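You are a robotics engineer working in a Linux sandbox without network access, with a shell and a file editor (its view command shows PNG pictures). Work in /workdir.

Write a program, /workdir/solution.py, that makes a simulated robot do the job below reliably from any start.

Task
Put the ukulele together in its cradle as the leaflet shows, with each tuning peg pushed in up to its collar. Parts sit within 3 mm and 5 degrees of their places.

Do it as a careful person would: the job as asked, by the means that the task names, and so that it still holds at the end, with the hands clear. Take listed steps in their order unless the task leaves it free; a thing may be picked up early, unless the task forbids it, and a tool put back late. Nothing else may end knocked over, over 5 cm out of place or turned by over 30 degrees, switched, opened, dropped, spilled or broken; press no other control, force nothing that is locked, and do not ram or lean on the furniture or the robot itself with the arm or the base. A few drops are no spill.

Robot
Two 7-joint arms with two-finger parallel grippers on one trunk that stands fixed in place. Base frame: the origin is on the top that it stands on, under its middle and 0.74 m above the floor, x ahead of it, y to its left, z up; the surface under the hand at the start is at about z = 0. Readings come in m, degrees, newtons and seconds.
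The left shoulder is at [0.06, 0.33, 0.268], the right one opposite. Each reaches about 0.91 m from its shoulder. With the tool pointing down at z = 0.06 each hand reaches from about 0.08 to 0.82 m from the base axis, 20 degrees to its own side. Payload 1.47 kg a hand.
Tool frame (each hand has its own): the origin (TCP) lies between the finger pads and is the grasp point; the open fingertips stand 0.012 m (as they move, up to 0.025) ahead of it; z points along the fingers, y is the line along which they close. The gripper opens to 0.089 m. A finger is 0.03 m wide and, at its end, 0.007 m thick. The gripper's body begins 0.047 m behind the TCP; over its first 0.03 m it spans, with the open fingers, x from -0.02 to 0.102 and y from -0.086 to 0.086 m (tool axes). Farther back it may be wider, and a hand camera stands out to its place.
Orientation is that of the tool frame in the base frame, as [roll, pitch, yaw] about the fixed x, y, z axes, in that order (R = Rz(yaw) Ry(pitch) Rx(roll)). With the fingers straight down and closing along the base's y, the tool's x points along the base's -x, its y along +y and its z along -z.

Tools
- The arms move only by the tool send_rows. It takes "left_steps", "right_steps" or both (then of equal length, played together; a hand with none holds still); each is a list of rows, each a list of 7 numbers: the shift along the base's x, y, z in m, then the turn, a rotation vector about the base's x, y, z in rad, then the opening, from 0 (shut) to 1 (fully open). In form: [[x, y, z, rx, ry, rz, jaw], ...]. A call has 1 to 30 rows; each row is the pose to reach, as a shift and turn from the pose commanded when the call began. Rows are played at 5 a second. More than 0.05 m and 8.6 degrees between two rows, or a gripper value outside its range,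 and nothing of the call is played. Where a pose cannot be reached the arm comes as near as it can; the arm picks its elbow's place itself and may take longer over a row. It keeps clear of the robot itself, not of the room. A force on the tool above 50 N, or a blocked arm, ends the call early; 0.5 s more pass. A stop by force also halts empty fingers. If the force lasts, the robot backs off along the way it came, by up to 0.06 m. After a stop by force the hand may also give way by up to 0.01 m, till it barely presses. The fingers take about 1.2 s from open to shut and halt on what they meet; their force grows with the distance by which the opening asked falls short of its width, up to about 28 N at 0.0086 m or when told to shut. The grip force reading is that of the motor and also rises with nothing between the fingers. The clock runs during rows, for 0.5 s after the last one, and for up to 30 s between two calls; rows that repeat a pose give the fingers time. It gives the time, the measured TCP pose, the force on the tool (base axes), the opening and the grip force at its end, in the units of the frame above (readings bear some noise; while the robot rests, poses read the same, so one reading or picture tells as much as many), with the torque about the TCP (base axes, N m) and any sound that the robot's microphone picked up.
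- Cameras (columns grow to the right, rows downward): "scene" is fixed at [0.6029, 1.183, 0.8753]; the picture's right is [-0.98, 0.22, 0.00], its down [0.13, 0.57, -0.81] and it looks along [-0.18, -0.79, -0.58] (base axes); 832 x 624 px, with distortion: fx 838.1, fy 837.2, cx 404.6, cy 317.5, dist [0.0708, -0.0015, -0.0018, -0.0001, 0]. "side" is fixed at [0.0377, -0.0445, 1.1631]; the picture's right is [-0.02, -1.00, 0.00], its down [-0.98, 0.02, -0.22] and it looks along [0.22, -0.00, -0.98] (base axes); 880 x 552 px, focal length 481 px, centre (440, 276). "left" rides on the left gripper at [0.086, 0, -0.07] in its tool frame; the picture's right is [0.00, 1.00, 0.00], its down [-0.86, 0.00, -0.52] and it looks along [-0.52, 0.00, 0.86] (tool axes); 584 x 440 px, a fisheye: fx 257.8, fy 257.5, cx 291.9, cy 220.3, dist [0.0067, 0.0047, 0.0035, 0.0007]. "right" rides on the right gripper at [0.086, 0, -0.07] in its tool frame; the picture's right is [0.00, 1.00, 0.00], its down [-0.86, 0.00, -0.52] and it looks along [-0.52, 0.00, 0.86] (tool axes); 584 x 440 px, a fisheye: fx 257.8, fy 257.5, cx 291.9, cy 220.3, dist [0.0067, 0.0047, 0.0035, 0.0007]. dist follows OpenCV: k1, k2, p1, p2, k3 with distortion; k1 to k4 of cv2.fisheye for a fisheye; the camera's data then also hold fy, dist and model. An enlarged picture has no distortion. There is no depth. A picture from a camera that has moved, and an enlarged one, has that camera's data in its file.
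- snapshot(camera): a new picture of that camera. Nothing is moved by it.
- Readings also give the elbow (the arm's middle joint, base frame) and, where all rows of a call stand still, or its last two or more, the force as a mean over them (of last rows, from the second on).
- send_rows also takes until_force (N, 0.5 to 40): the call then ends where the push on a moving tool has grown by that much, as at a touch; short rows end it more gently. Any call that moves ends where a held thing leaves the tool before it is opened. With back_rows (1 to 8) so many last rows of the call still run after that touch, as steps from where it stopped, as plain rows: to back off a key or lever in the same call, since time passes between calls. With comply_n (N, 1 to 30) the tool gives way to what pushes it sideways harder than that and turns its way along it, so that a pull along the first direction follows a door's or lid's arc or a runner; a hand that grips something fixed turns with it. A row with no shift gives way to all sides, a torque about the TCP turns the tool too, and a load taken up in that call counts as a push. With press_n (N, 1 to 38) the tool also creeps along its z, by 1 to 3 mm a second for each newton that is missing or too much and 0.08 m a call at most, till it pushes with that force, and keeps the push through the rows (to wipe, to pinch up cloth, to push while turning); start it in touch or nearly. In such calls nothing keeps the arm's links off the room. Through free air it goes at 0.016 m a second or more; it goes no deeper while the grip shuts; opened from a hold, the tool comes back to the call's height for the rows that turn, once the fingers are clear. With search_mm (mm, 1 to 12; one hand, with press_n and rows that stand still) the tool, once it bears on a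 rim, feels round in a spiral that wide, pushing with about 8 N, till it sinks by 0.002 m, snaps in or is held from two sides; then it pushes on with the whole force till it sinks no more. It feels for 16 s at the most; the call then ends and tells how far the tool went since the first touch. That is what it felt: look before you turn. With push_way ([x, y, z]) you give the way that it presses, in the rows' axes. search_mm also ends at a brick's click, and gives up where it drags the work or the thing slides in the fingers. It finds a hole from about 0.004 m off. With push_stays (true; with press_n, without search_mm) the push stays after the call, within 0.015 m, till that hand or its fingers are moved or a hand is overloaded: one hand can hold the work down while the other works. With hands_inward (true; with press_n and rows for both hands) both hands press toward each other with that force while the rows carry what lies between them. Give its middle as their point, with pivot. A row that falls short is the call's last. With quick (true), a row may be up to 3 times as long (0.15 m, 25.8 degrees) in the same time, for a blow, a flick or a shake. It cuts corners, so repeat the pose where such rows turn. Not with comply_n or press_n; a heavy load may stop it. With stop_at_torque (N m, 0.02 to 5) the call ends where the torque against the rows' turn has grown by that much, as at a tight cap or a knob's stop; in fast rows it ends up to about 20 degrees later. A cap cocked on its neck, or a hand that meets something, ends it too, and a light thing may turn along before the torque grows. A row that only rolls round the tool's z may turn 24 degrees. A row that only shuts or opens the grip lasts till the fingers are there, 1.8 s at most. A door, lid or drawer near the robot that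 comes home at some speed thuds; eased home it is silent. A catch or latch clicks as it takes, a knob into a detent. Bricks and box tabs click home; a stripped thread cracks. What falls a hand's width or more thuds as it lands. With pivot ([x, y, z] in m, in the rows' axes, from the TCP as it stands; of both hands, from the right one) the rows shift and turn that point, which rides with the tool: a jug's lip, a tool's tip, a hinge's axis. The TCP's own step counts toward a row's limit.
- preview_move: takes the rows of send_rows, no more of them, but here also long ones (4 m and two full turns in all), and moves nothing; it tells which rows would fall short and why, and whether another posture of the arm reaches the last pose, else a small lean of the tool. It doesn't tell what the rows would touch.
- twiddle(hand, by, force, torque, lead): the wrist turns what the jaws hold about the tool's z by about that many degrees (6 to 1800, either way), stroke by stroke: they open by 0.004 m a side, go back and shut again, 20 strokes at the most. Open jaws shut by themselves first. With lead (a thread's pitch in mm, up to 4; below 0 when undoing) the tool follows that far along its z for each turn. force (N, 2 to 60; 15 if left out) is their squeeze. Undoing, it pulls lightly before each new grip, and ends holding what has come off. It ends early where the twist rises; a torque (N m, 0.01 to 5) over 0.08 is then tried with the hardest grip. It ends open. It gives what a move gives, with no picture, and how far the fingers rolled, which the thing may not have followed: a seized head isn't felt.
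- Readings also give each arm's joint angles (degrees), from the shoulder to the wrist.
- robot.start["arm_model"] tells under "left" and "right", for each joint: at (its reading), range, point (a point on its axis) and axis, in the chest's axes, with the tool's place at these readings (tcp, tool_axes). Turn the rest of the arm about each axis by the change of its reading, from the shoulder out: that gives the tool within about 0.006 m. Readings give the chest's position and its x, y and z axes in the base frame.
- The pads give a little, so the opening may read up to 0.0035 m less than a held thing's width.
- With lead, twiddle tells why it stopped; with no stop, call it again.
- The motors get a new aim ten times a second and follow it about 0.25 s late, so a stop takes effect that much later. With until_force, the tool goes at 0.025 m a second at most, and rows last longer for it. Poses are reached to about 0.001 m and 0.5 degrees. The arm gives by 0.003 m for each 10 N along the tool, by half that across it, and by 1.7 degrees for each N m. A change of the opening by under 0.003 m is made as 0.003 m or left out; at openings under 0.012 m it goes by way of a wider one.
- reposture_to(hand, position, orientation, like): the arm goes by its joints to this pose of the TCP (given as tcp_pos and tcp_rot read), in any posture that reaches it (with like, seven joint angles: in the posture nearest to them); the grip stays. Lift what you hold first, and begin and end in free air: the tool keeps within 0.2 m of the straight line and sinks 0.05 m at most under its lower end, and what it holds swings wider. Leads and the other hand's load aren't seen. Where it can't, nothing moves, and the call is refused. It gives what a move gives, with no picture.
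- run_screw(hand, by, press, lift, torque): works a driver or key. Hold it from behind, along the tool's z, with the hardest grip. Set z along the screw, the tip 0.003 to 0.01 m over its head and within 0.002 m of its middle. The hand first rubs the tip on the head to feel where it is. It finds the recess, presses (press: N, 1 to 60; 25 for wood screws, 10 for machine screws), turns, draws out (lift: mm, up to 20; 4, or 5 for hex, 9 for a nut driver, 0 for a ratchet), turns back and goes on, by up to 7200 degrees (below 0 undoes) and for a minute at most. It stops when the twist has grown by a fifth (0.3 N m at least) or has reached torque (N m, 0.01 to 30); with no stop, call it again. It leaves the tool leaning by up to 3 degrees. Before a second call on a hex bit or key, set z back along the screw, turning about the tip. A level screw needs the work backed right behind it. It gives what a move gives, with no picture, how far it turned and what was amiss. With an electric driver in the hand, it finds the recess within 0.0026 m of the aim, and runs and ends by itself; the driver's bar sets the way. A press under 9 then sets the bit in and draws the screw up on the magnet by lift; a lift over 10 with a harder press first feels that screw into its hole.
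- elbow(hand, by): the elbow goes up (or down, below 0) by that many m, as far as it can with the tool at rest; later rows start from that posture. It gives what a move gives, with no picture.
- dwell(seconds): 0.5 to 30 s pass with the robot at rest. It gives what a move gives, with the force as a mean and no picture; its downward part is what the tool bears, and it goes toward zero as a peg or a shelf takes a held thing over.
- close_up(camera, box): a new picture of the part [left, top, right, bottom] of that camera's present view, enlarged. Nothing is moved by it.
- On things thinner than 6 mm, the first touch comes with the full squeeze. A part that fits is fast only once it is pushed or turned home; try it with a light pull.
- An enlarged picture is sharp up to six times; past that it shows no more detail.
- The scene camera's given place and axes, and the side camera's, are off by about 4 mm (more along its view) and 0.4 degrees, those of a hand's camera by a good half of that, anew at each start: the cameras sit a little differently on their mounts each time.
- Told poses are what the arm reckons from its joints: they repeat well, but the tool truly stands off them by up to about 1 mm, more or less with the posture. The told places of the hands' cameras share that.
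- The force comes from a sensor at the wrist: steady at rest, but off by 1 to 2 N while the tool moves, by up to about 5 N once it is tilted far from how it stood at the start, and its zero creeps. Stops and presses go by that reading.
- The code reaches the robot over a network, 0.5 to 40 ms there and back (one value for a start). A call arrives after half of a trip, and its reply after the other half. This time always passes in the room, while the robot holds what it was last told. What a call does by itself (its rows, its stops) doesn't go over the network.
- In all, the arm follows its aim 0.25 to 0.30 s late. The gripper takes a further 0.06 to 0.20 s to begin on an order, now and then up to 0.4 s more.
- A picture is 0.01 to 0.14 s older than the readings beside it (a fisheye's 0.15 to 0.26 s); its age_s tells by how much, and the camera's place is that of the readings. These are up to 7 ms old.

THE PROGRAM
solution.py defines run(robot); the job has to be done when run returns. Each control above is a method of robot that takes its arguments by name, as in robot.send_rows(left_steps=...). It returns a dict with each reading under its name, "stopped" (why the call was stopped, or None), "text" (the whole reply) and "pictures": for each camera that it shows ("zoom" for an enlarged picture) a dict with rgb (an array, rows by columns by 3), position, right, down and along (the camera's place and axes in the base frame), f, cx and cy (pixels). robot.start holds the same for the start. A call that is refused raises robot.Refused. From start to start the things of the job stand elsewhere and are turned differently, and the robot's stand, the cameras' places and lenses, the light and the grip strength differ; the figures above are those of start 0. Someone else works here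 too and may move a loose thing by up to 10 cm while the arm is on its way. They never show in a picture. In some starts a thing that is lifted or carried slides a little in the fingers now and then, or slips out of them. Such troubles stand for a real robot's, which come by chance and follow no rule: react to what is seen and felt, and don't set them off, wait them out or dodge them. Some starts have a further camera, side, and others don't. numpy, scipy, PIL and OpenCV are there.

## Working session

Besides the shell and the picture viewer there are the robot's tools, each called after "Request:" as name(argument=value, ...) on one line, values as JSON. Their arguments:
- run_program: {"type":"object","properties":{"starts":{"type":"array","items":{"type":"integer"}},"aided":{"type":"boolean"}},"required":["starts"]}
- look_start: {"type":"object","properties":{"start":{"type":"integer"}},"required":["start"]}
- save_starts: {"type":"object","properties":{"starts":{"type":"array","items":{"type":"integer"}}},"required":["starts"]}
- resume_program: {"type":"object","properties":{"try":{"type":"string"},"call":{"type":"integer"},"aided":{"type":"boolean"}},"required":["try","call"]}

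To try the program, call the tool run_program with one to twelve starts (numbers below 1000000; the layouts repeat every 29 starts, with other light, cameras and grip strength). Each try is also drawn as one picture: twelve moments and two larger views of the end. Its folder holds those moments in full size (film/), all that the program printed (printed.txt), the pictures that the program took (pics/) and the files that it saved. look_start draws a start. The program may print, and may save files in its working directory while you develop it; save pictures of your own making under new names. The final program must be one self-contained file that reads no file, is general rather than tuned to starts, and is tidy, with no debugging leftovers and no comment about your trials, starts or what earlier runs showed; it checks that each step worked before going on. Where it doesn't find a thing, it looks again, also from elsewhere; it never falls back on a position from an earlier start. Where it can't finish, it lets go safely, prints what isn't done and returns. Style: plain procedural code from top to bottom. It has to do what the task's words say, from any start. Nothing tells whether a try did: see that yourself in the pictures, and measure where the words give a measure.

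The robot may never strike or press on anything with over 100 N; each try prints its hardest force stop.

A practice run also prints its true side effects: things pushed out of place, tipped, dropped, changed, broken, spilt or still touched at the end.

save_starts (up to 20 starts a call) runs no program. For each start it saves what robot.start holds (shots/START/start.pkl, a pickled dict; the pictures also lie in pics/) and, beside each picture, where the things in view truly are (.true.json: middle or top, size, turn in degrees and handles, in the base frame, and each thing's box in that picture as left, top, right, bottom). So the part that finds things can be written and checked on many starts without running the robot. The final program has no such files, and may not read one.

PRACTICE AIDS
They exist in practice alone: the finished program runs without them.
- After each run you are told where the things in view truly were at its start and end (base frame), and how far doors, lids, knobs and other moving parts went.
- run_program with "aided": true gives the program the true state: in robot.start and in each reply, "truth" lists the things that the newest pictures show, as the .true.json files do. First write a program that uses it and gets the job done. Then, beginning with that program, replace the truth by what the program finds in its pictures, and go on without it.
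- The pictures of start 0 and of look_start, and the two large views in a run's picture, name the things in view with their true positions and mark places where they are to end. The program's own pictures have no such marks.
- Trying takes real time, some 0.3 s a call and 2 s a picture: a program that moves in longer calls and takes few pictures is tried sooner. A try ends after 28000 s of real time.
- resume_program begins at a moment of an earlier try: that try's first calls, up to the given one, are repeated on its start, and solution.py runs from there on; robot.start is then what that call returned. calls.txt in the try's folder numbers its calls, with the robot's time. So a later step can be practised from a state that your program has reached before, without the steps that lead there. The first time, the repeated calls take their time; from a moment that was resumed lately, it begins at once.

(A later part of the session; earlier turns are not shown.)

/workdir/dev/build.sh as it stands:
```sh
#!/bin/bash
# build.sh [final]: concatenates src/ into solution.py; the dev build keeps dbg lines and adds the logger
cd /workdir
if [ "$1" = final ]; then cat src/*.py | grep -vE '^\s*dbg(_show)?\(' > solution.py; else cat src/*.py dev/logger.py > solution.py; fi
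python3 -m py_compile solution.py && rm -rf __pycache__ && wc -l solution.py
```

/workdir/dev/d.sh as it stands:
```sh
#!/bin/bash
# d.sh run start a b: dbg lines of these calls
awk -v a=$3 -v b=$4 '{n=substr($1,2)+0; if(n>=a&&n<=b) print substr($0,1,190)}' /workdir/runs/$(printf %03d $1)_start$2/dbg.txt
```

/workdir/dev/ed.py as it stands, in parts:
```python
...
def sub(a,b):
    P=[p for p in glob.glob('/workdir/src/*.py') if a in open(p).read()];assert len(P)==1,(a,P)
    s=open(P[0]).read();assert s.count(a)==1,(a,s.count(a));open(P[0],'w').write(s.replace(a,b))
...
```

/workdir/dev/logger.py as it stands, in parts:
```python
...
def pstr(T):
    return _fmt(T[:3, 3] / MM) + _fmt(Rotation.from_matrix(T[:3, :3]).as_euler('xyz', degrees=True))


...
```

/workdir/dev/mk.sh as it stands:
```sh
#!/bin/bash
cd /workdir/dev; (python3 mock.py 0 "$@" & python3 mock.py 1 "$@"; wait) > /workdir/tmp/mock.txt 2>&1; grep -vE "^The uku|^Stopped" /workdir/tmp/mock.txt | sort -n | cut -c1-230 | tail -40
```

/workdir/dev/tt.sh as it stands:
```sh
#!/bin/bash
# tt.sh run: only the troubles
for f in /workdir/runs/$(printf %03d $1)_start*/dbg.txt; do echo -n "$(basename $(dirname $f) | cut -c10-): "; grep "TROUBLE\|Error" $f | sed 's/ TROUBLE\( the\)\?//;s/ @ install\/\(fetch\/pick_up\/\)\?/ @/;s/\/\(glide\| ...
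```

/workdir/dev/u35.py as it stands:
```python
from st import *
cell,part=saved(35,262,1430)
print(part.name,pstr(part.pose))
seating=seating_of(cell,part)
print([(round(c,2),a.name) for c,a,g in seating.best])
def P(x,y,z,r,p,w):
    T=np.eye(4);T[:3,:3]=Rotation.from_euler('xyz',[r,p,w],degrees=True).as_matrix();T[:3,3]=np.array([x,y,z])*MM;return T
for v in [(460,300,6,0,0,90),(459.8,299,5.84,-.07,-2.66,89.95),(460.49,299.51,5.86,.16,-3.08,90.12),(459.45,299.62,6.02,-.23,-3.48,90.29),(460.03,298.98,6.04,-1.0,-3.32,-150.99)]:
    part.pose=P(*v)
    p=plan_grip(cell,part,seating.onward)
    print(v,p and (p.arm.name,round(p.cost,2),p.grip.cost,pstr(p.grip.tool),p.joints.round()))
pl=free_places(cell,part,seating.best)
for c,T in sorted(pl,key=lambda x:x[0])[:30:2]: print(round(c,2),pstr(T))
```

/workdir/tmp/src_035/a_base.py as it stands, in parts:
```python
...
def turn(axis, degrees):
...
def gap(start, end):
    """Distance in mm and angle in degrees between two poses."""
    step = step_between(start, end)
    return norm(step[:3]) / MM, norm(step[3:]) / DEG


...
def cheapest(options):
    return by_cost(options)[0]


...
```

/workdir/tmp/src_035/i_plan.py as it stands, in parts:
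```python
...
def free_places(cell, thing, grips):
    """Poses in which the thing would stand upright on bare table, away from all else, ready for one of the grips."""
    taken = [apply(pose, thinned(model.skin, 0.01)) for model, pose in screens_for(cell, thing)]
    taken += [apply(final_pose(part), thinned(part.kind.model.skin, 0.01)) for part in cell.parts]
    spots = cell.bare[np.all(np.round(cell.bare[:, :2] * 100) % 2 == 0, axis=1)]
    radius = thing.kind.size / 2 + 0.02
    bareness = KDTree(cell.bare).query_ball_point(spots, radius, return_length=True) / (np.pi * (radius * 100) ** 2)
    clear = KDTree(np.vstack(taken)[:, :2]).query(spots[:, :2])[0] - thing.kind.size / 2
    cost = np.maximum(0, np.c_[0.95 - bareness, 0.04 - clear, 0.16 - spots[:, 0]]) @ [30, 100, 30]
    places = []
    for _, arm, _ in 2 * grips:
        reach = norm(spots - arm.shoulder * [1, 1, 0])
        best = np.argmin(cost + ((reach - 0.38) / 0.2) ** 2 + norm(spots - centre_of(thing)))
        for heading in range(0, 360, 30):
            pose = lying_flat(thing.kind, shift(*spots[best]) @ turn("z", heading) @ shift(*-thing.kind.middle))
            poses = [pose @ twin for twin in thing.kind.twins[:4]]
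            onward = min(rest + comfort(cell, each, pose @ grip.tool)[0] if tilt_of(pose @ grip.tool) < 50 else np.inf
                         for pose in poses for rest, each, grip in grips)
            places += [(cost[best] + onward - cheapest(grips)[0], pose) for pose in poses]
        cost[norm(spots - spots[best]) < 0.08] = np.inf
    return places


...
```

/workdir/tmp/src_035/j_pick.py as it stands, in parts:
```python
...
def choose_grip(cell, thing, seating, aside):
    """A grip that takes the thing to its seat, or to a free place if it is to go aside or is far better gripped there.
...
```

```bash
cd /workdir/dev; cat > e1.py <<'E'
from ed import *
sub('''    """Poses in which the thing would stand upright on bare table, away from all else, ready for one of the grips."""
''','''    """Poses in which the thing would stand upright on bare table, away from all else, ready for one of the grips.

    A pose in which it has lain before is less likely to help.
    """
''')
sub('''            places += [(cost[best] + onward - cheapest(grips)[0], pose) for pose in poses]
''','''            onward += 3 * sum(max(gap(pose, past)) < 14 for pose in poses for past in (thing.pose, *thing.taken_from))
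            places += [(cost[best] + onward - cheapest(grips)[0], pose) for pose in poses]
''')
E
python3 e1.py; cat >> u35.py <<'E'
for v in [(459.8,299,5.84,-.07,-2.66,89.95),(460.03,298.98,6.04,-1.0,-3.32,-150.99)]:
    part.pose=P(*v)
    for k in range(3):
        p=choose_grip(cell,part,seating,False)
        print(p.arm.name,p.goal.seated,round(p.cost,2),pstr(p.goal.pose))
        if p.goal.seated: break
        part.taken_from.append(part.pose);part.pose=p.goal.pose@turn('y',-3)
    part.taken_from=[]
E
./build.sh; python3 u35.py | tail -24; grep -n "def gap" -A6 ../src/a_base.py
```

```text
2561 solution.py
[(np.float64(4.4), 'left'), (np.float64(3.13), 'right')]
(460, 300, 6, 0, 0, 90) ('right', np.float64(5.19), np.float64(1.004524886877828), '[-25.6, 0.0, 22.77][180.0, 15.0, 180.0]', array([ 50.,  57.,   7.,  69.,   5.,  43., 140.]))
(459.8, 299, 5.84, -0.07, -2.66, 89.95) ('left', np.float64(8.22), np.float64(0.3529411764705883), '[-19.5, 0.0, 21.93][180.0, 0.0, 180.0]', array([  5.,  11.,   3., 143.,  -7.,  27., -76.]))
(460.49, 299.51, 5.86, 0.16, -3.08, 90.12) ('left', np.float64(8.2), np.float64(0.6029411764705883), '[-24.5, 0.0, 21.93][180.0, 0.0, 180.0]', array([ 11.,  11.,  -2., 142.,  -6.,  27., -76.]))
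(459.45, 299.62, 6.02, -0.23, -3.48, 90.29) ('right', np.float64(5.36), np.float64(1.5601809954751131), '[-29.5, 0.0, 21.93][180.0, 0.0, 180.0]', array([ 56.,  65.,  -2.,  50.,   4.,  62., 144.]))
(460.03, 298.98, 6.04, -1.0, -3.32, -150.99) ('left', np.float64(8.12), np.float64(0.3529411764705883), '[-19.5, 0.0, 21.93][180.0, 0.0, 180.0]', array([ -3.,  14.,   5., 137.,  -1.,  33.,  32.]))
0.5 [460.0, 300.76, 5.7][0.0, 0.0, 90.0]
0.54 [439.23, -400.0, 5.7][0.0, 0.0, 180.0]
0.55 [499.34, -279.62, 5.7][0.0, 0.0, 150.0]
0.65 [439.34, -399.62, 5.7][0.0, 0.0, 150.0]
0.65 [499.62, -279.34, 5.7][0.0, 0.0, 120.0]
0.78 [439.34, -400.38, 5.7][0.0, 0.0, -150.0]
0.86 [439.62, -399.34, 5.7][0.0, 0.0, 120.0]
1.1 [439.62, -400.66, 5.7][0.0, 0.0, -120.0]
1.26 [460.66, 300.38, 5.7][0.0, 0.0, 30.0]
1.3 [460.77, 300.0, 5.7][0.0, 0.0, 0.0]
1.32 [440.0, -399.24, 5.7][0.0, 0.0, 90.0]
1.44 [500.38, -280.66, 5.7][0.0, 0.0, -60.0]
1.54 [500.38, -279.34, 5.7][0.0, 0.0, 60.0]
1.59 [500.0, -279.24, 5.7][0.0, 0.0, 90.0]
1.64 [440.0, -400.77, 5.7][0.0, 0.0, -90.0]
left True 8.22 [298.86, -252.44, 48.02][0.38, -0.03, 179.98]
left False 3.57 [460.0, 300.76, 5.7][0.0, 0.0, 90.0]
left True 8.31 [298.86, -252.44, 48.02][0.38, -0.03, 179.98]
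78:def gap(start, end):
79-    """Distance in mm and angle in degrees between two poses."""
80-    step = step_between(start, end)
81-    return norm(step[:3]) / MM, norm(step[3:]) / DEG
82-
83-
84-def by_cost(options):
```

```bash
cd /workdir/dev; awk 'length>120' ../src/*.py | grep -v "dbg" | head; timeout 560 ./mk.sh 1 27 6 16 8 14
```

```text
1 116s 855 bra:l6 ros:l*d3 nec:l2 sou:l5 ros:l2 bri:r3 sad:r*t4 sad:l*d11 sad:l5 str:l8 fre:r4 peg:r*d8 peg:l9 /r9 peg:l*d7 peg:l9 /r8 peg:r10 /l5 peg:r*d7 peg:r4
6 161s 849 bra:l4 nec:l2 sou:l*d6 sou:l2 ros:r1 bri:r8 sad:r5 str:l3 fre:r4 peg:l*d7 peg:l9 /r9 peg:r*d8 peg:l9 /r8 peg:r*d6 peg:l5 /r6 peg:l*d8 peg:r5
8 126s 849 bra:l3 bri:l*d5 str:l*d5 nec:l2 sou:l5 ros:l2 bri:l4 sad:l6 str:l4 fre:l3 peg:l*d8 peg:l9 /r9 peg:r*d8 peg:l9 /r8 peg:l*d7 peg:l5 /r6 peg:l*d8 peg:r5
14 87s 734 bra:r4 nec:l2 sou:l4 ros:l3 bri:r5 sad:r3 str:l4 fre:r3 peg:l2 peg:l*d5 peg:l5 peg:r9 peg:r*d7 peg:r4
16 123s 792 bra:l14 ros:l*d4 str:r*d6 nec:l2 sou:l*d6 sou:l2 ros:l2 bri:l5 sad:r4 str:r5 fre:r3 peg:l2 peg:r9 /l9 peg:r9 peg:r*d5 peg:r4
27 133s 821 bra:l5 ros:l*d4 nec:l2 sou:l4 ros:l2 bri:r3 sad:r*d9 sad:r*t3 sad:l*d11 sad:r4 str:l5 fre:r3 peg:l4 peg:r9 /l9 peg:r9 peg:l*d8 peg:l5
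```

```bash
cd /workdir; rm -rf tmp/src_036; cp -r src tmp/src_036; dev/build.sh; df -h /workdir | tail -1; du -sh runs
```

```text
2561 solution.py
/dev/vda        252G  4.2G   77G   6% /
2.5G	runs
```

Request:
run_program(starts=[300,301,302,303,304,305,306,307])

```text
start 300: the program ran to its end; ended at 2157 s after 1407 calls; force stops 0; side effects: none; picture: runs/036_start300/film.png
truly, at the start (base frame, m): spruce brace middle [0.171, -0.418, 0.008], turned 156.0 degrees; ukulele neck middle [0.383, 0.059, 0.021], turned 178.0 degrees; spruce soundboard middle [0.284, 0.544, 0.02], turned 144.0 degrees; rosette ring middle [0.568, -0.309, 0.006], turned 136.0 degrees; ukulele bridge middle [0.113, -0.167, 0.005], turned -146.0 degrees; fretboard middle [0.48, 0.259, 0.017], turned -90.0 degrees; white saddle middle [0.263, -0.128, 0.008], turned -131.0 degrees; black string guide middle [0.179, 0.215, 0.008], turned -124.0 degrees; tuning peg middle [0.322, -0.295, 0.011], turned -82.0 degrees; tuning peg middle [0.394, -0.282, 0.02], turned -90.0 degrees; tuning peg middle [0.314, -0.338, 0.02], turned -90.0 degrees; tuning peg middle [0.394, -0.338, 0.02], turned -90.0 degrees; leaflet middle [0.653, 0.075, 0.133], turned -90.0 degrees; ukulele body middle [0.32, 0.23, 0.034], turned -90.0 degrees
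truly, at the end (base frame, m): spruce brace middle [0.32, 0.252, 0.052], turned 89.0 degrees; ukulele neck middle [0.319, -0.025, 0.044], turned -90.0 degrees; spruce soundboard middle [0.32, 0.232, 0.062], turned -90.0 degrees; rosette ring middle [0.319, 0.187, 0.061], turned -28.0 degrees; ukulele bridge middle [0.32, 0.284, 0.068], turned -90.0 degrees; fretboard middle [0.319, 0.041, 0.066], turned -90.0 degrees; white saddle middle [0.32, 0.284, 0.074], turned -90.0 degrees; black string guide middle [0.319, -0.064, 0.065], turned -90.0 degrees; tuning peg middle [0.348, -0.15, 0.048], turned 90.0 degrees; tuning peg middle [0.29, -0.15, 0.048], turned -90.0 degrees; tuning peg middle [0.29, -0.105, 0.048], turned -90.0 degrees; tuning peg middle [0.348, -0.105, 0.048], turned 90.0 degrees
The ukulele is assembled.

start 301: the program ran to its end; ended at 2082 s after 1289 calls; force stops 0; side effects: none; picture: runs/036_start301/film.png
truly, at the start (base frame, m): spruce brace middle [0.078, -0.197, 0.008], turned 174.0 degrees; ukulele neck middle [0.475, -0.097, 0.03], turned -90.0 degrees; spruce soundboard middle [0.331, 0.458, 0.022], turned 96.0 degrees; rosette ring middle [0.332, -0.222, 0.006], turned -27.0 degrees; ukulele bridge middle [0.242, -0.136, 0.005], turned 118.0 degrees; fretboard middle [0.48, 0.209, 0.017], turned -90.0 degrees; white saddle middle [0.145, 0.014, 0.008], turned 75.0 degrees; black string guide middle [0.404, -0.151, 0.008], turned 45.0 degrees; tuning peg middle [0.314, -0.332, 0.02], turned -90.0 degrees; tuning peg middle [0.394, -0.332, 0.02], turned -90.0 degrees; tuning peg middle [0.314, -0.388, 0.02], turned -90.0 degrees; tuning peg middle [0.394, -0.388, 0.02], turned -90.0 degrees;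 ukulele body middle [0.32, 0.18, 0.034], turned -90.0 degrees; leaflet middle [0.64, 0.081, 0.133], turned -93.0 degrees
truly, at the end (base frame, m): spruce brace middle [0.32, 0.199, 0.052], turned 90.0 degrees; ukulele neck middle [0.319, -0.078, 0.044], turned -90.0 degrees; spruce soundboard middle [0.32, 0.179, 0.062], turned -90.0 degrees; rosette ring middle [0.319, 0.134, 0.061], turned 154.0 degrees; ukulele bridge middle [0.32, 0.231, 0.068], turned 90.0 degrees; fretboard middle [0.319, -0.012, 0.066], turned -90.0 degrees; white saddle middle [0.32, 0.231, 0.074], turned 90.0 degrees; black string guide middle [0.32, -0.117, 0.065], turned -90.0 degrees; tuning peg middle [0.29, -0.158, 0.048], turned -90.0 degrees; tuning peg middle [0.29, -0.203, 0.048], turned -90.0 degrees; tuning peg middle [0.348, -0.202, 0.048], turned 90.0 degrees; tuning peg middle [0.348, -0.158, 0.048], turned 90.0 degrees
The ukulele is assembled.

start 302: the program ran to its end; ended at 1884 s after 1204 calls; force stops 0; side effects: none; picture: runs/036_start302/film.png
truly, at the start (base frame, m): spruce brace middle [0.368, -0.16, 0.008], turned 144.0 degrees; ukulele neck middle [0.475, -0.097, 0.03], turned -90.0 degrees; spruce soundboard middle [0.274, 0.488, 0.021], turned 70.0 degrees; rosette ring middle [0.629, -0.32, 0.006], turned -101.0 degrees; ukulele bridge middle [0.524, 0.148, 0.005], turned -1.0 degrees; fretboard middle [0.478, 0.209, 0.017], turned -90.0 degrees; white saddle middle [0.198, -0.002, 0.008], turned 114.0 degrees; black string guide middle [0.535, -0.228, 0.008], turned -15.0 degrees; tuning peg middle [0.314, -0.332, 0.02], turned -90.0 degrees; tuning peg middle [0.394, -0.332, 0.02], turned -90.0 degrees; tuning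 peg middle [0.314, -0.388, 0.02], turned -90.0 degrees; tuning peg middle [0.394, -0.388, 0.02], turned -90.0 degrees; leaflet middle [0.653, 0.034, 0.133], turned -89.0 degrees; ukulele body middle [0.32, 0.18, 0.034], turned -90.0 degrees
truly, at the end (base frame, m): spruce brace middle [0.319, 0.2, 0.052], turned 90.0 degrees; ukulele neck middle [0.319, -0.077, 0.044], turned -90.0 degrees; spruce soundboard middle [0.319, 0.181, 0.062], turned -90.0 degrees; rosette ring middle [0.319, 0.136, 0.061], turned -117.0 degrees; ukulele bridge middle [0.32, 0.233, 0.068], turned 90.0 degrees; fretboard middle [0.319, -0.01, 0.066], turned -90.0 degrees; white saddle middle [0.32, 0.233, 0.074], turned 89.0 degrees; black string guide middle [0.32, -0.116, 0.065], turned 90.0 degrees; tuning peg middle [0.291, -0.156, 0.048], turned -90.0 degrees; tuning peg middle [0.291, -0.201, 0.048], turned -90.0 degrees; tuning peg middle [0.348, -0.202, 0.048], turned 90.0 degrees; tuning peg middle [0.348, -0.157, 0.048], turned 90.0 degrees
The ukulele is assembled.

start 303: the program ran to its end; ended at 2077 s after 1304 calls; force stops 0; side effects: none; picture: runs/036_start303/film.png
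truly, at the start (base frame, m): spruce brace middle [0.226, -0.133, 0.008], turned -108.0 degrees; ukulele neck middle [0.475, -0.097, 0.03], turned -90.0 degrees; spruce soundboard middle [0.339, 0.519, 0.018], turned 24.0 degrees; rosette ring middle [0.324, -0.22, 0.006], turned 122.0 degrees; ukulele bridge middle [0.029, -0.101, 0.005], turned -120.0 degrees; fretboard middle [0.48, 0.209, 0.017], turned -90.0 degrees; white saddle middle [0.103, 0.085, 0.008], turned -95.0 degrees; black string guide middle [0.392, -0.077, 0.008], turned -45.0 degrees; tuning peg middle [0.314, -0.332, 0.02], turned -90.0 degrees; tuning peg middle [0.391, -0.352, 0.011], turned -90.0 degrees; tuning peg middle [0.314, -0.388, 0.02], turned -90.0 degrees; tuning peg middle [0.394, -0.388, 0.02], turned -90.0 degrees; ukulele body middle [0.32, 0.18, 0.034], turned -90.0 degrees; leaflet middle [0.654, -0.048, 0.133], turned -90.0 degrees
truly, at the end (base frame, m): spruce brace middle [0.321, 0.201, 0.052], turned -90.0 degrees; ukulele neck middle [0.32, -0.076, 0.044], turned -90.0 degrees; spruce soundboard middle [0.321, 0.182, 0.062], turned -90.0 degrees; rosette ring middle [0.321, 0.137, 0.061], turned 177.0 degrees; ukulele bridge middle [0.321, 0.234, 0.068], turned -90.0 degrees; fretboard middle [0.32, -0.01, 0.066], turned -90.0 degrees; white saddle middle [0.321, 0.234, 0.074], turned -90.0 degrees; black string guide middle [0.321, -0.116, 0.065], turned -90.0 degrees; tuning peg middle [0.292, -0.156, 0.048], turned -90.0 degrees; tuning peg middle [0.349, -0.201, 0.048], turned 90.0 degrees; tuning peg middle [0.349, -0.156, 0.048], turned 91.0 degrees; tuning peg middle [0.292, -0.201, 0.048], turned -90.0 degrees
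The ukulele is assembled.

start 304: the program ran to its end; ended at 2190 s after 1371 calls; force stops 0; side effects: none; picture: runs/036_start304/film.png
truly, at the start (base frame, m): spruce brace middle [0.13, -0.103, 0.008], turned -40.0 degrees; ukulele neck middle [0.475, -0.097, 0.03], turned -90.0 degrees; spruce soundboard middle [0.327, 0.538, 0.017], turned 139.0 degrees; rosette ring middle [0.195, -0.287, 0.006], turned 117.0 degrees; ukulele bridge middle [0.394, -0.187, 0.005], turned -169.0 degrees; fretboard middle [0.48, 0.209, 0.017], turned -90.0 degrees; white saddle middle [0.206, 0.102, 0.012], turned -69.0 degrees; black string guide middle [0.16, 0.019, 0.008], turned 58.0 degrees; tuning peg middle [0.314, -0.332, 0.02], turned -90.0 degrees; tuning peg middle [0.394, -0.332, 0.02], turned -90.0 degrees; tuning peg middle [0.314, -0.388, 0.02], turned -90.0 degrees; tuning peg middle [0.386, -0.372, 0.011], turned -91.0 degrees; ukulele body middle [0.32, 0.18, 0.034], turned -90.0 degrees; leaflet middle [0.65, -0.016, 0.133], turned -94.0 degrees
truly, at the end (base frame, m): spruce brace middle [0.32, 0.199, 0.052], turned -90.0 degrees; ukulele neck middle [0.32, -0.077, 0.044], turned -90.0 degrees; spruce soundboard middle [0.319, 0.18, 0.062], turned -90.0 degrees; rosette ring middle [0.319, 0.135, 0.061], turned 176.0 degrees; ukulele bridge middle [0.32, 0.233, 0.068], turned -90.0 degrees; fretboard middle [0.319, -0.011, 0.066], turned -89.0 degrees; white saddle middle [0.32, 0.233, 0.074], turned -91.0 degrees; black string guide middle [0.321, -0.117, 0.065], turned 91.0 degrees; tuning peg middle [0.291, -0.157, 0.048], turned -90.0 degrees; tuning peg middle [0.291, -0.202, 0.048], turned -90.0 degrees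; tuning peg middle [0.349, -0.157, 0.048], turned 90.0 degrees; tuning peg middle [0.349, -0.202, 0.048], turned 90.0 degrees
The ukulele is assembled.

start 305: the program ran to its end; ended at 694 s after 406 calls; force stops 0; side effects: none; picture: runs/036_start305/film.png
truly, at the start (base frame, m): spruce brace middle [0.203, -0.204, 0.008], turned 90.0 degrees; ukulele neck middle [0.475, -0.097, 0.03], turned -90.0 degrees; spruce soundboard middle [0.34, 0.499, 0.019], turned 173.0 degrees; rosette ring middle [0.168, -0.331, 0.006], turned -94.0 degrees; ukulele bridge middle [0.156, 0.089, 0.005], turned 158.0 degrees; fretboard middle [0.482, 0.205, 0.017], turned -91.0 degrees; white saddle middle [0.383, -0.06, 0.008], turned -168.0 degrees; black string guide middle [0.343, -0.123, 0.008], turned 113.0 degrees; tuning peg middle [0.314, -0.332, 0.02], turned -90.0 degrees; tuning peg middle [0.394, -0.332, 0.02], turned -90.0 degrees; tuning peg middle [0.314, -0.388, 0.02], turned -90.0 degrees; tuning peg middle [0.385, -0.366, 0.011], turned -89.0 degrees; ukulele body middle [0.32, 0.18, 0.034], turned -90.0 degrees; leaflet middle [0.637, 0.071, 0.133], turned -91.0 degrees
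truly, at the end (base frame, m): spruce brace middle [0.32, 0.2, 0.052], turned 90.0 degrees; ukulele neck middle [0.321, -0.077, 0.044], turned -90.0 degrees; spruce soundboard middle [0.32, 0.181, 0.062], turned -90.0 degrees; rosette ring middle [0.168, -0.331, 0.006], turned -94.0 degrees; ukulele bridge middle [0.156, 0.089, 0.005], turned 158.0 degrees; fretboard middle [0.482, 0.205, 0.017], turned -91.0 degrees; white saddle middle [0.383, -0.06, 0.008], turned -168.0 degrees; black string guide middle [0.159, -0.121, 0.008], turned -150.0 degrees; tuning peg middle [0.314, -0.332, 0.02], turned -90.0 degrees; tuning peg middle [0.394, -0.332, 0.02], turned -90.0 degrees; tuning peg middle [0.314, -0.388, 0.02], turned -90.0 degrees; tuning peg middle [0.385, -0.366, 0.011], turned -89.0 degrees
Stopped, because the right arm cannot rise. Not fitted: rosette, bridge, saddle, string guide, fretboard, peg, peg, peg, peg.
The arms could not be parked, because the right arm cannot rise.

start 306: the program ran to its end; ended at 3060 s after 1771 calls; force stops 0; side effects: none; picture: runs/036_start306/film.png
truly, at the start (base frame, m): spruce brace middle [0.168, -0.439, 0.008], turned -24.0 degrees; ukulele neck middle [0.475, -0.097, 0.03], turned -90.0 degrees; spruce soundboard middle [0.272, 0.491, 0.021], turned 48.0 degrees; rosette ring middle [0.28, -0.236, 0.006], turned -143.0 degrees; ukulele bridge middle [0.158, -0.211, 0.005], turned 159.0 degrees; fretboard middle [0.48, 0.209, 0.017], turned -90.0 degrees; white saddle middle [0.08, 0.095, 0.008], turned 69.0 degrees; black string guide middle [0.356, 0.025, 0.015], turned 99.0 degrees; tuning peg middle [0.314, -0.332, 0.02], turned -90.0 degrees; tuning peg middle [0.388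, -0.35, 0.011], turned -91.0 degrees; tuning peg middle [0.314, -0.388, 0.02], turned -90.0 degrees; tuning peg middle [0.394, -0.388, 0.02], turned -90.0 degrees; leaflet middle [0.649, 0.071, 0.133], turned -88.0 degrees; ukulele body middle [0.32, 0.18, 0.034], turned -90.0 degrees
truly, at the end (base frame, m): spruce brace middle [0.32, 0.202, 0.052], turned -91.0 degrees; ukulele neck middle [0.318, -0.076, 0.044], turned -90.0 degrees; spruce soundboard middle [0.319, 0.182, 0.062], turned -90.0 degrees; rosette ring middle [0.319, 0.137, 0.061], turned -5.0 degrees; ukulele bridge middle [0.32, 0.234, 0.068], turned -90.0 degrees; fretboard middle [0.318, -0.01, 0.066], turned -90.0 degrees; white saddle middle [0.32, 0.234, 0.074], turned -90.0 degrees; black string guide middle [0.318, -0.115, 0.065], turned -90.0 degrees; tuning peg middle [0.289, -0.156, 0.048], turned -90.0 degrees; tuning peg middle [0.346, -0.201, 0.048], turned 90.0 degrees; tuning peg middle [0.347, -0.156, 0.048], turned 90.0 degrees; tuning peg middle [0.289, -0.201, 0.048], turned 90.0 degrees
The ukulele is assembled.

start 307: the program ran to its end; ended at 2116 s after 1361 calls; force stops 0; side effects: none; picture: runs/036_start307/film.png
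truly, at the start (base frame, m): spruce brace middle [0.234, -0.249, 0.008], turned -150.0 degrees; ukulele neck middle [0.475, -0.147, 0.03], turned -90.0 degrees; spruce soundboard middle [0.338, 0.438, 0.021], turned -72.0 degrees; rosette ring middle [0.536, -0.488, 0.006], turned -89.0 degrees; ukulele bridge middle [0.092, -0.172, 0.005], turned -9.0 degrees; fretboard middle [0.48, 0.159, 0.017], turned -90.0 degrees; white saddle middle [0.364, -0.324, 0.008], turned -47.0 degrees; black string guide middle [0.135, 0.027, 0.008], turned 156.0 degrees; tuning peg middle [0.314, -0.382, 0.02], turned -90.0 degrees; tuning peg middle [0.394, -0.382, 0.02], turned -90.0 degrees; tuning peg middle [0.314, -0.438, 0.02], turned -90.0 degrees; tuning peg middle [0.392, -0.421, 0.011], turned -96.0 degrees; leaflet middle [0.644, -0.065, 0.133], turned -86.0 degrees; ukulele body middle [0.32, 0.13, 0.034], turned -90.0 degrees
truly, at the end (base frame, m): spruce brace middle [0.32, 0.15, 0.052], turned -91.0 degrees; ukulele neck middle [0.319, -0.128, 0.044], turned -90.0 degrees; spruce soundboard middle [0.32, 0.13, 0.062], turned -91.0 degrees; rosette ring middle [0.319, 0.085, 0.061], turned 18.0 degrees; ukulele bridge middle [0.321, 0.182, 0.068], turned -90.0 degrees; fretboard middle [0.319, -0.062, 0.066], turned -90.0 degrees; white saddle middle [0.321, 0.182, 0.074], turned 90.0 degrees; black string guide middle [0.319, -0.167, 0.065], turned 90.0 degrees; tuning peg middle [0.348, -0.207, 0.048], turned 90.0 degrees; tuning peg middle [0.291, -0.207, 0.048], turned -90.0 degrees; tuning peg middle [0.291, -0.252, 0.048], turned -90.0 degrees; tuning peg middle [0.349, -0.252, 0.048], turned 90.0 degrees
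The ukulele is assembled.
```

```bash
cd /workdir/dev; ./tt.sh 36 | cut -c1-900; ./d.sh 36 305 330 420 | cut -c1-260 | head -90
```

```text
300: [290] neck does not go in @install/lower_in;[316] right arm did not arrive: None @install/fetch/pick_up/drag_clear/travel/move;[1160] peg slipped out of the fingers @install/bring_to_seat/step_aside/travel/fly/swing;
301: [498] saddle is not home @install;
302: 3x[339] fingers met something beside the bridge @install/fetch/pick_up/grasp/close_on/shut_on;
303: [904] right arm did not arrive: None @install/fetch/pick_up/grasp/close_on/shut_on/move;
304: [333] fingers missed the rosette @install/fetch/pick_up/grasp/close_on/shut_on_facets/shut_on;[347] rosette is not where it was seen @install/fetch/pick_up/inspect/locate;[558] saddle is not home @install;
305: [147] fingers missed the brace @install/fetch/pick_up/grasp/close_on/shut_on;[161] brace is not where it was seen @install/fetch/pick_up/inspect/locate;[375] left arm did not arrive: None @install/fetch/pick_up/grasp/close_on/shut_on/move;[393] fingers met something beside the rosette @install/fetch/pick_up/grasp/close_on/shut_on;10x[394] right arm cannot rise @ stand_clear/park/fly;
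306: [206] fingers met something beside the brace @install/fetch/pick_up/grasp/close_on/shut_on;[289]re is no grip on the string guide @ put_aside/pick_up/drag_clear;[566] bridge slipped out of the fingers @install/bring_to_seat/step_aside/travel/fly/swing;[670] saddle is not home @install;[957] peg slipped out of the fingers @install/bring_to_seat/step_aside/travel/fly;[1152] left arm has no clear way @install/start_peg/stand_against/travel/fly/route;[1650] rosette cannot be made out at its seat @install/bring_to_seat/sight_seat;
307: [245] soundboard slipped out of the fingers @install/fetch/pick_up/grasp/move;[1030] peg slipped out of the fingers @install/bring_to_seat/step_aside/travel/fly;[1102] peg is not where it was seen @install/fetch/pick_up/inspect/locate;
[334] grasped 61.9 62.2 [-1.1 -0.5 3.0]
[336] held 0.89 [-0.01 0.54 -0.0 0.0 0.14 0.09]
[341] sight 1 [0.78 0.89] host [1.0 0.29 -0.09 0.05 -0.02 -0.02] part [-0.67 0.02 -0.04 0.26 -0.14 -0.1]
[347] sight 2 [0.8 0.88] host [0.01 -0.21 0.09 0.01 -0.0 -0.01] part [-0.18 -0.32 0.04 0.01 0.02 0.13]
[350] sight 2 [0.83 0.89] host [0.03 -0.03 -0.09 0.01 0.01 -0.0] part [0.08 -0.07 -0.09 0.01 -0.06 0.0]
[352] fed 2.33 of 6.7 [0.03 0.29 2.04 0.16 -0.08 -0.29]
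[354] sight 2 [0.86 0.88] host [0.09 -0.2 0.02 0.0 0.01 0.0] part [0.11 -0.09 -0.03 0.09 0.02 -0.03]
[354] seen 2.38 [0.06 0.4 1.98 0.24 -0.07 -0.32]
[355] SAYS stopped in row 6 (left hand): touch
[355] fed 0.34 of 6.7 [0.41 0.25 0.05 -0.16 -0.07 0.18]
[357] sight 2 [0.87 0.89] host [0.04 0.16 0.03 0.03 -0.01 0.02] part [0.05 0.06 -0.07 0.26 0.08 -0.03]
[357] seen 0.08 [0.42 0.15 -0.05 0.07 0.02 0.13]
[361] sight 2 [0.82 0.85] host [0.07 0.19 -0.22 0.03 0.02 0.01] part [-0.05 0.03 -0.44 -0.02 -0.05 0.03]
[361] RESULT soundboard -0.19 [0.01 0.3 -0.26 0.05 0.02 0.14]
[361] plan rosette left detour 12.26 0.7 57.8 66.8 [5.26 -0.0 16.12][180.0 30.0 -0.0] [49.0 57.0 33.0 78.0 4.0 48.0 88.0]
[373] resting [0.86 0.85]
[373] locate rosette 0.85 [167.74 -330.89 11.31][0.07 -0.05 -0.11] moved [1.31 0.91]
[373] plan rosette left detour 11.73 0.4 57.8 66.8 [4.75 -0.0 15.23][180.0 30.0 -0.0] [51.0 57.0 32.0 77.0 5.0 49.0 88.0]
[375] SAYS left hand out of reach, approached as far as the arm can: row 2 (row 2: the arm would meet the robot's body; short by 0.005 m and 0.0 degrees)
[375] TROUBLE the left arm did not arrive: None @ install/install/fetch/pick_up/grasp/close_on/shut_on/move/balk
[380] plan rosette right detour 15.43 0.7 57.8 66.8 [-5.26 0.0 16.12][180.0 30.0 180.0] [102.0 81.0 -91.0 168.0 66.0 103.0 -44.0]
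[389] resting [0.93 0.93]
[389] locate rosette 0.93 [167.02 -330.59 11.69][-0.02 -0.08 -0.67] moved [0.87 0.57]
[389] plan rosette right detour 15.57 0.7 57.8 66.8 [-5.26 0.0 16.12][180.0 30.0 180.0] [102.0 82.0 -91.0 168.0 67.0 105.0 -44.0]
[391] SAYS right hand out of reach, approached as far as the arm can: row 2 (row 2: the arm would meet the robot's body; short by 0.004 m and 0.0 degrees)
[392] SAYS right hand out of reach, approached as far as the arm can: row 2 (row 2: the arm would meet the robot's body; short by 0.003 m and 0.0 degrees)
[393] TROUBLE the fingers met something beside the rosette @ install/install/fetch/pick_up/grasp/close_on/shut_on
[394] SAYS right hand out of reach, approached as far as the arm can: row 1 (row 1: the arm would meet the robot's body; short by 0.016 m and 0.0 degrees)
[394] TROUBLE the right arm cannot rise @ stand_clear/park/fly/balk
[395] SAYS right hand out of reach, approached as far as the arm can: row 1 (row 1: the arm would meet the robot's body; short by 0.022 m and 0.0 degrees)
[395] TROUBLE the right arm cannot rise @ stand_clear/park/fly/balk
[396] SAYS right hand out of reach, approached as far as the arm can: row 1 (row 1: the arm would meet the robot's body; short by 0.023 m and 0.0 degrees)
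[396] TROUBLE the right arm cannot rise @ stand_clear/park/fly/balk
[397] SAYS right hand out of reach, approached as far as the arm can: row 1 (row 1: the arm would meet the robot's body; short by 0.023 m and 0.0 degrees)
[397] TROUBLE the right arm cannot rise @ stand_clear/park/fly/balk
[398] SAYS right hand out of reach, approached as far as the arm can: row 1 (row 1: the arm would meet the robot's body; short by 0.023 m and 0.0 degrees)
[398] TROUBLE the right arm cannot rise @ stand_clear/park/fly/balk
[399] SAYS right hand out of reach, approached as far as the arm can: row 1 (row 1: the arm would meet the robot's body; short by 0.023 m and 0.0 degrees)
[399] TROUBLE the right arm cannot rise @ stand_clear/park/fly/balk
[400] SAYS right hand out of reach, approached as far as the arm can: row 1 (row 1: the arm would meet the robot's body; short by 0.023 m and 0.0 degrees)
[400] TROUBLE the right arm cannot rise @ stand_clear/park/fly/balk
[401] SAYS right hand out of reach, approached as far as the arm can: row 1 (row 1: the arm would meet the robot's body; short by 0.023 m and 0.0 degrees)
[401] TROUBLE the right arm cannot rise @ stand_clear/park/fly/balk
[402] SAYS right hand out of reach, approached as far as the arm can: row 1 (row 1: the arm would meet the robot's body; short by 0.023 m and 0.0 degrees)
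[402] TROUBLE the right arm cannot rise @ stand_clear/park/fly/balk
[403] SAYS right hand out of reach, approached as far as the arm can: row 1 (row 1: the arm would meet the robot's body; short by 0.023 m and 0.0 degrees)
[403] TROUBLE the right arm cannot rise @ stand_clear/park/fly/balk
[404] SAYS right hand out of reach, approached as far as the arm can: row 1 (row 1: the arm would meet the robot's body; short by 0.023 m and 0.0 degrees)
[406] SAYS right hand out of reach, approached as far as the arm can: row 1 (row 1: the arm would meet the robot's body; short by 0.023 m and 0.0 degrees)
[406] real 902.96 cpu 167.73 MB 554
```

```bash
cd /workdir; cat src/g_move.py
```

```text
# ---------------------------------------------------------------- moving and looking

CAMERA_AXES = np.array([[0, 1, 0], [-0.856, 0, -0.517], [-0.517, 0, 0.856]])
CAMERA_PLACE = np.array([0.086, 0.0, -0.07])
WIDE_BOX = [157, 0, 427, 270]
TUCKED = np.array([110, -9, -90, 55, 0, 90, 0.0])
# How far off and how high above the work a watching hand may stand, and how far it then leans.
WATCH_POSTS = [(0.1, 0.08, 25), (0.14, 0.08, 35), (0.12, 0.13, 20), (0.18, 0.12, 35), (0.12, 0.22, 5), (0.2, 0.22, 20)]


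def take_readings(cell, reply):
    for arm in cell.arms:
        arm.tool = shift(*reply[arm.name + "_tcp_pos"])
        arm.tool[:3, :3] = Rotation.from_euler("xyz", reply[arm.name + "_tcp_rot"], degrees=True).as_matrix()
        arm.joints = np.array(reply[arm.name + "_joint angles"], float)
        arm.force = np.array(reply[arm.name + "_wrist_force"], float)
        arm.opening = reply[arm.name + "_opening"] / MM
        # The joints move in small steps, so the readings scatter about the pose that was commanded.
        scatter = np.clip(0.75 * step_between(arm.tool, arm.aim), *both(spread(0.5, 0.15)))
        arm.aim = nudged(arm.tool, scatter)
    for arm in cell.arms:
        if arm.load:
            arm.load.pose = arm.tool @ arm.hold
            if arm.opening < arm.least_opening:
                lost, arm.load = arm.load, None
                lost.strayed = True
                raise RuntimeError(f"the {lost.name} slipped out of the fingers")
    return reply.get("stopped")


def send(cell, arm, steps, other_steps=None, **options):
    """Play steps, each a shift and turn from the commanded pose; tells why they were stopped, if they were."""
    for each, its_steps in (arm, steps), (other_arm(cell, arm), other_steps):
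        if its_steps is not None:
            options[each.name + "_steps"] = [[*map(float, step), float(each.jaw / FULL_OPENING)] for step in its_steps]
            each.aim = nudged(each.aim, its_steps[-1])
    return take_readings(cell, cell.robot.send_rows(**options))


def glide(cell, arm, pose, pace=25.0, **options):
    """Move straight to a pose, by pace mm a row."""
    distance, angle = gap(arm.aim, pose)
    count = int(np.clip(np.ceil(max(distance / pace, angle / 6)), 1, 28))
    shares = np.minimum(np.arange(1, count + 3) / count, 1)
    return send(cell, arm, np.outer(shares, step_between(arm.aim, pose)), **options)


def balk(cell, arm, pose, message):
    """Give up the present attempt; later plans keep away from this pose, and from that of a waiting loaded hand."""
    waiting = [(each, each.tool) for each in cell.arms if each.load and each is not arm]
    cell.balked += [(each, shift(z=-0.04) @ tool, (100, 35)) for each, tool in [(arm, pose), *waiting]]
    raise RuntimeError(f"the {arm.name} arm {message}")


def balks_at(cell, arm, tool):
    return sum(hand is arm and np.all(np.less(gap(tool, pose), extent)) for hand, pose, extent in cell.balked)


def move(cell, arm, pose, pace=25.0):
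    stopped = glide(cell, arm, pose, pace)
    if stopped or max(gap(arm.tool, pose)) > 4:
        balk(cell, arm, pose, f"did not arrive: {stopped}")


def set_jaw(cell, arm, opening):
    arm.jaw = min(opening, FULL_OPENING)
    send(cell, arm, np.zeros((3, 6)))


def raised(arm, pose):
    """The pose lifted until hand and load pass over all that lies on the table."""
    balls = hand_balls(arm)
    return shift(z=max(0, SAFE_HEIGHT - np.min(apply(pose, balls[:, :3])[:, 2] - balls[:, 3]))) @ pose


def looking(x, y, z, heading, lean=0):
    """The tool pointing down at a place, with its camera looking toward the heading."""
    return shift(x, y, z) @ turn("z", heading) @ turn("y", -lean) @ POINTING_DOWN


def route(cell, arm, goal):
    """The sets of joint angles by way of which the arm reaches the goal in the clear."""
    if way_cost(cell, arm, arm.joints, goal) < 3:
        return [goal]
    for count in 2, 6, 12, 24:
        stops, size = [arm.joints, goal, arm.resting], (30 * count, 7)
        for end in arm.joints, goal:
            around = np.clip(cell.chance.normal(end, 8 + count, size), *arm.limits.T)
            stops += list(around[np.argsort(-room_aloft(cell, arm, around))[:count]])
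        ends = np.where(cell.chance.random(size) < cell.chance.random((size[0], 1)), arm.joints, goal)
        between = ends + (arm.resting - ends) * np.clip(cell.chance.uniform(-0.5, 1.3, size), 0, 1)
        stops += list(between[room_aloft(cell, arm, between) > 0.03][:5 * count])
        costs = np.zeros((len(stops), len(stops)))
        for i, j in itertools.combinations(range(len(stops)), 2):
            costs[i, j] = way_cost(cell, arm, stops[i], stops[j])
        following = shortest_path(costs, directed=False, indices=1, return_predecessors=True)[1]
        way = [following[0]]
        while way[-1] > 1:
            way.append(following[way[-1]])
        if way[-1] == 1:
            return [stops[i] for i in way]
    cell.first_out = other_arm(cell, arm)
    balk(cell, arm, tool_for(arm, goal), "has no clear way")


def swing(cell, arm, goal, halvings=3):
    """Go straight to a set of joint angles, in legs that are short enough for reposture_to."""
    pose, places = tool_for(arm, goal), link_frames(arm, np.linspace(arm.joints, goal, 20))[1][-1]
    strays = norm(places - np.linspace(places[0], places[-1], 20)).max()
    if strays < 0.15 and places[[0, -1], 2].min() - places[:, 2].min() < 0.035:
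        angles = Rotation.from_matrix(pose[:3, :3]).as_euler("xyz", degrees=True)
        with contextlib.suppress(cell.robot.Refused):
            reply = cell.robot.reposture_to(hand=arm.name, position=places[-1].tolist(),
                                            orientation=angles.tolist(), like=goal.tolist())
            arm.aim = pose
            if take_readings(cell, reply) or bend_between(arm.joints, goal) > 40:
                raise RuntimeError(f"the {arm.name} arm did not keep to its way")
            return
    if not halvings:
        return move(cell, arm, pose)
    swing(cell, arm, (arm.joints + goal) / 2, halvings - 1)
    swing(cell, arm, goal, halvings - 1)


def fly(cell, arm, goal):
    """Go to a set of joint angles, over the top of everything on the table."""
    if gap(arm.tool, raised(arm, arm.tool))[0] > 3:
        glide(cell, arm, raised(arm, arm.tool))
    if gap(arm.tool, raised(arm, arm.tool))[0] > 50:
        balk(cell, arm, arm.tool, "cannot rise")
    for stop in route(cell, arm, goal):
        cell.first_out = arm
        swing(cell, arm, stop)
    take_readings(cell, cell.robot.dwell(seconds=0.5))


def travel(cell, arm, pose, like=None):
    """Take the tool to a pose, coming from above."""
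    comfort, joints = best_posture(cell, arm, raised(arm, pose), like, other_arm(cell, arm).joints, 0.5)
    if comfort == np.inf:
        balk(cell, arm, pose, "cannot reach")
    if np.abs(joints - arm.joints).max() > 35 or norm((pose - arm.tool)[:2, 3]) > 0.04:
        fly(cell, arm, joints)
    move(cell, arm, pose)


def make_way_for(cell, thing):
    """Choose how the arms are parked: an arm turns its shoulder away from a thing that is close to its pedestal."""
    for arm in cell.arms:
        arm.parked = TUCKED if norm((centre_of(thing) - arm.shoulder)[:2]) < 0.19 else arm.resting


def park(cell, arm):
    """Raise an arm out of the other's way."""
    if np.abs(arm.joints - arm.parked).max() > 5:
        fly(cell, arm, arm.parked)
    if arm.jaw < FULL_OPENING and not arm.load:
        set_jaw(cell, arm, FULL_OPENING)


def watch(cell, arm, points, working):
    """Put a free hand where its camera sees the points across the other hand's line of sight; tells if it could.

    working is the posture toward which the other arm is going to move meanwhile.
    """
    worker, middle, options = other_arm(cell, arm), points.mean(axis=0), []
    screens = [(gripper_model(round(worker.opening), 0, 2), worker.tool), *screens_for(cell, worker.load)]
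    for heading, (distance, height, lean) in itertools.product(range(0, 360, 20), WATCH_POSTS):
        pose = shift(*middle) @ turn("z", heading) @ looking(-distance, 0, height, 0, lean)
        cost, joints = best_posture(cell, arm, pose, beside=[worker.joints, working])
        if cost < 4 and room(cell, arm, joints, [worker.joints, working], True).min() > 0.02:
            hidden = hidden_by(screens, apply(pose, CAMERA_PLACE), points).mean()
            aslant = abs(unit(pose[:2, 0]) @ worker.tool[:2, 0] + 0.3)
            options.append((cost / 3 + 5 * (hidden + distance + height) + aslant, joints))
    for _, joints in by_cost(options):
        if way_cost(cell, arm, arm.joints, joints) < 3:
            fly(cell, arm, joints)
            return True
    return False


def picture(cell, arm, points=None):
    """An undistorted view from a hand's camera: a wide one, or one enlarged to hold the points."""
    box = WIDE_BOX
    if points is not None:
        rays = unit((apply(inv(arm.tool), points) - CAMERA_PLACE) @ CAMERA_AXES.T)
        spots = [292, 220] + 258 * np.arccos(rays[:, 2:]) * unit(rays[:, :2])
        low, high = np.clip([spots.min(axis=0), spots.max(axis=0)], [110, 0], [474, 370])
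        half = np.clip(np.max(high - low) / 2 + 14, 45, 165)
        middle = np.clip((low + high) / 2, half, np.subtract([584, 440], half + 0.01))
        box = [*map(float, middle - half), *map(float, middle + half)]
    shot = cell.robot.close_up(camera=arm.name, box=box)["pictures"]["zoom"]
    told = shift(*shot["position"])
    told[:3, :3] = Rotation.from_matrix(np.c_[shot["right"], shot["down"], shot["along"]]).as_matrix()
    image = cv2.GaussianBlur(np.asarray(shot["rgb"], np.float32), (0, 0), 0.7)
    if points is None:
        arm.table = table_tint(image)
    return Record(arm=arm, told=told, pose=told @ arm.mount, f=shot["f"],
                  centre=np.array([shot["cx"], shot["cy"]]) - 0.5, image=image, table=arm.table,
                  open=np.ones(image.shape[:2], np.float32), fields={},
                  screens=[(gripper_model(round(each.opening), 0, 2), each.tool) for each in cell.arms])
```

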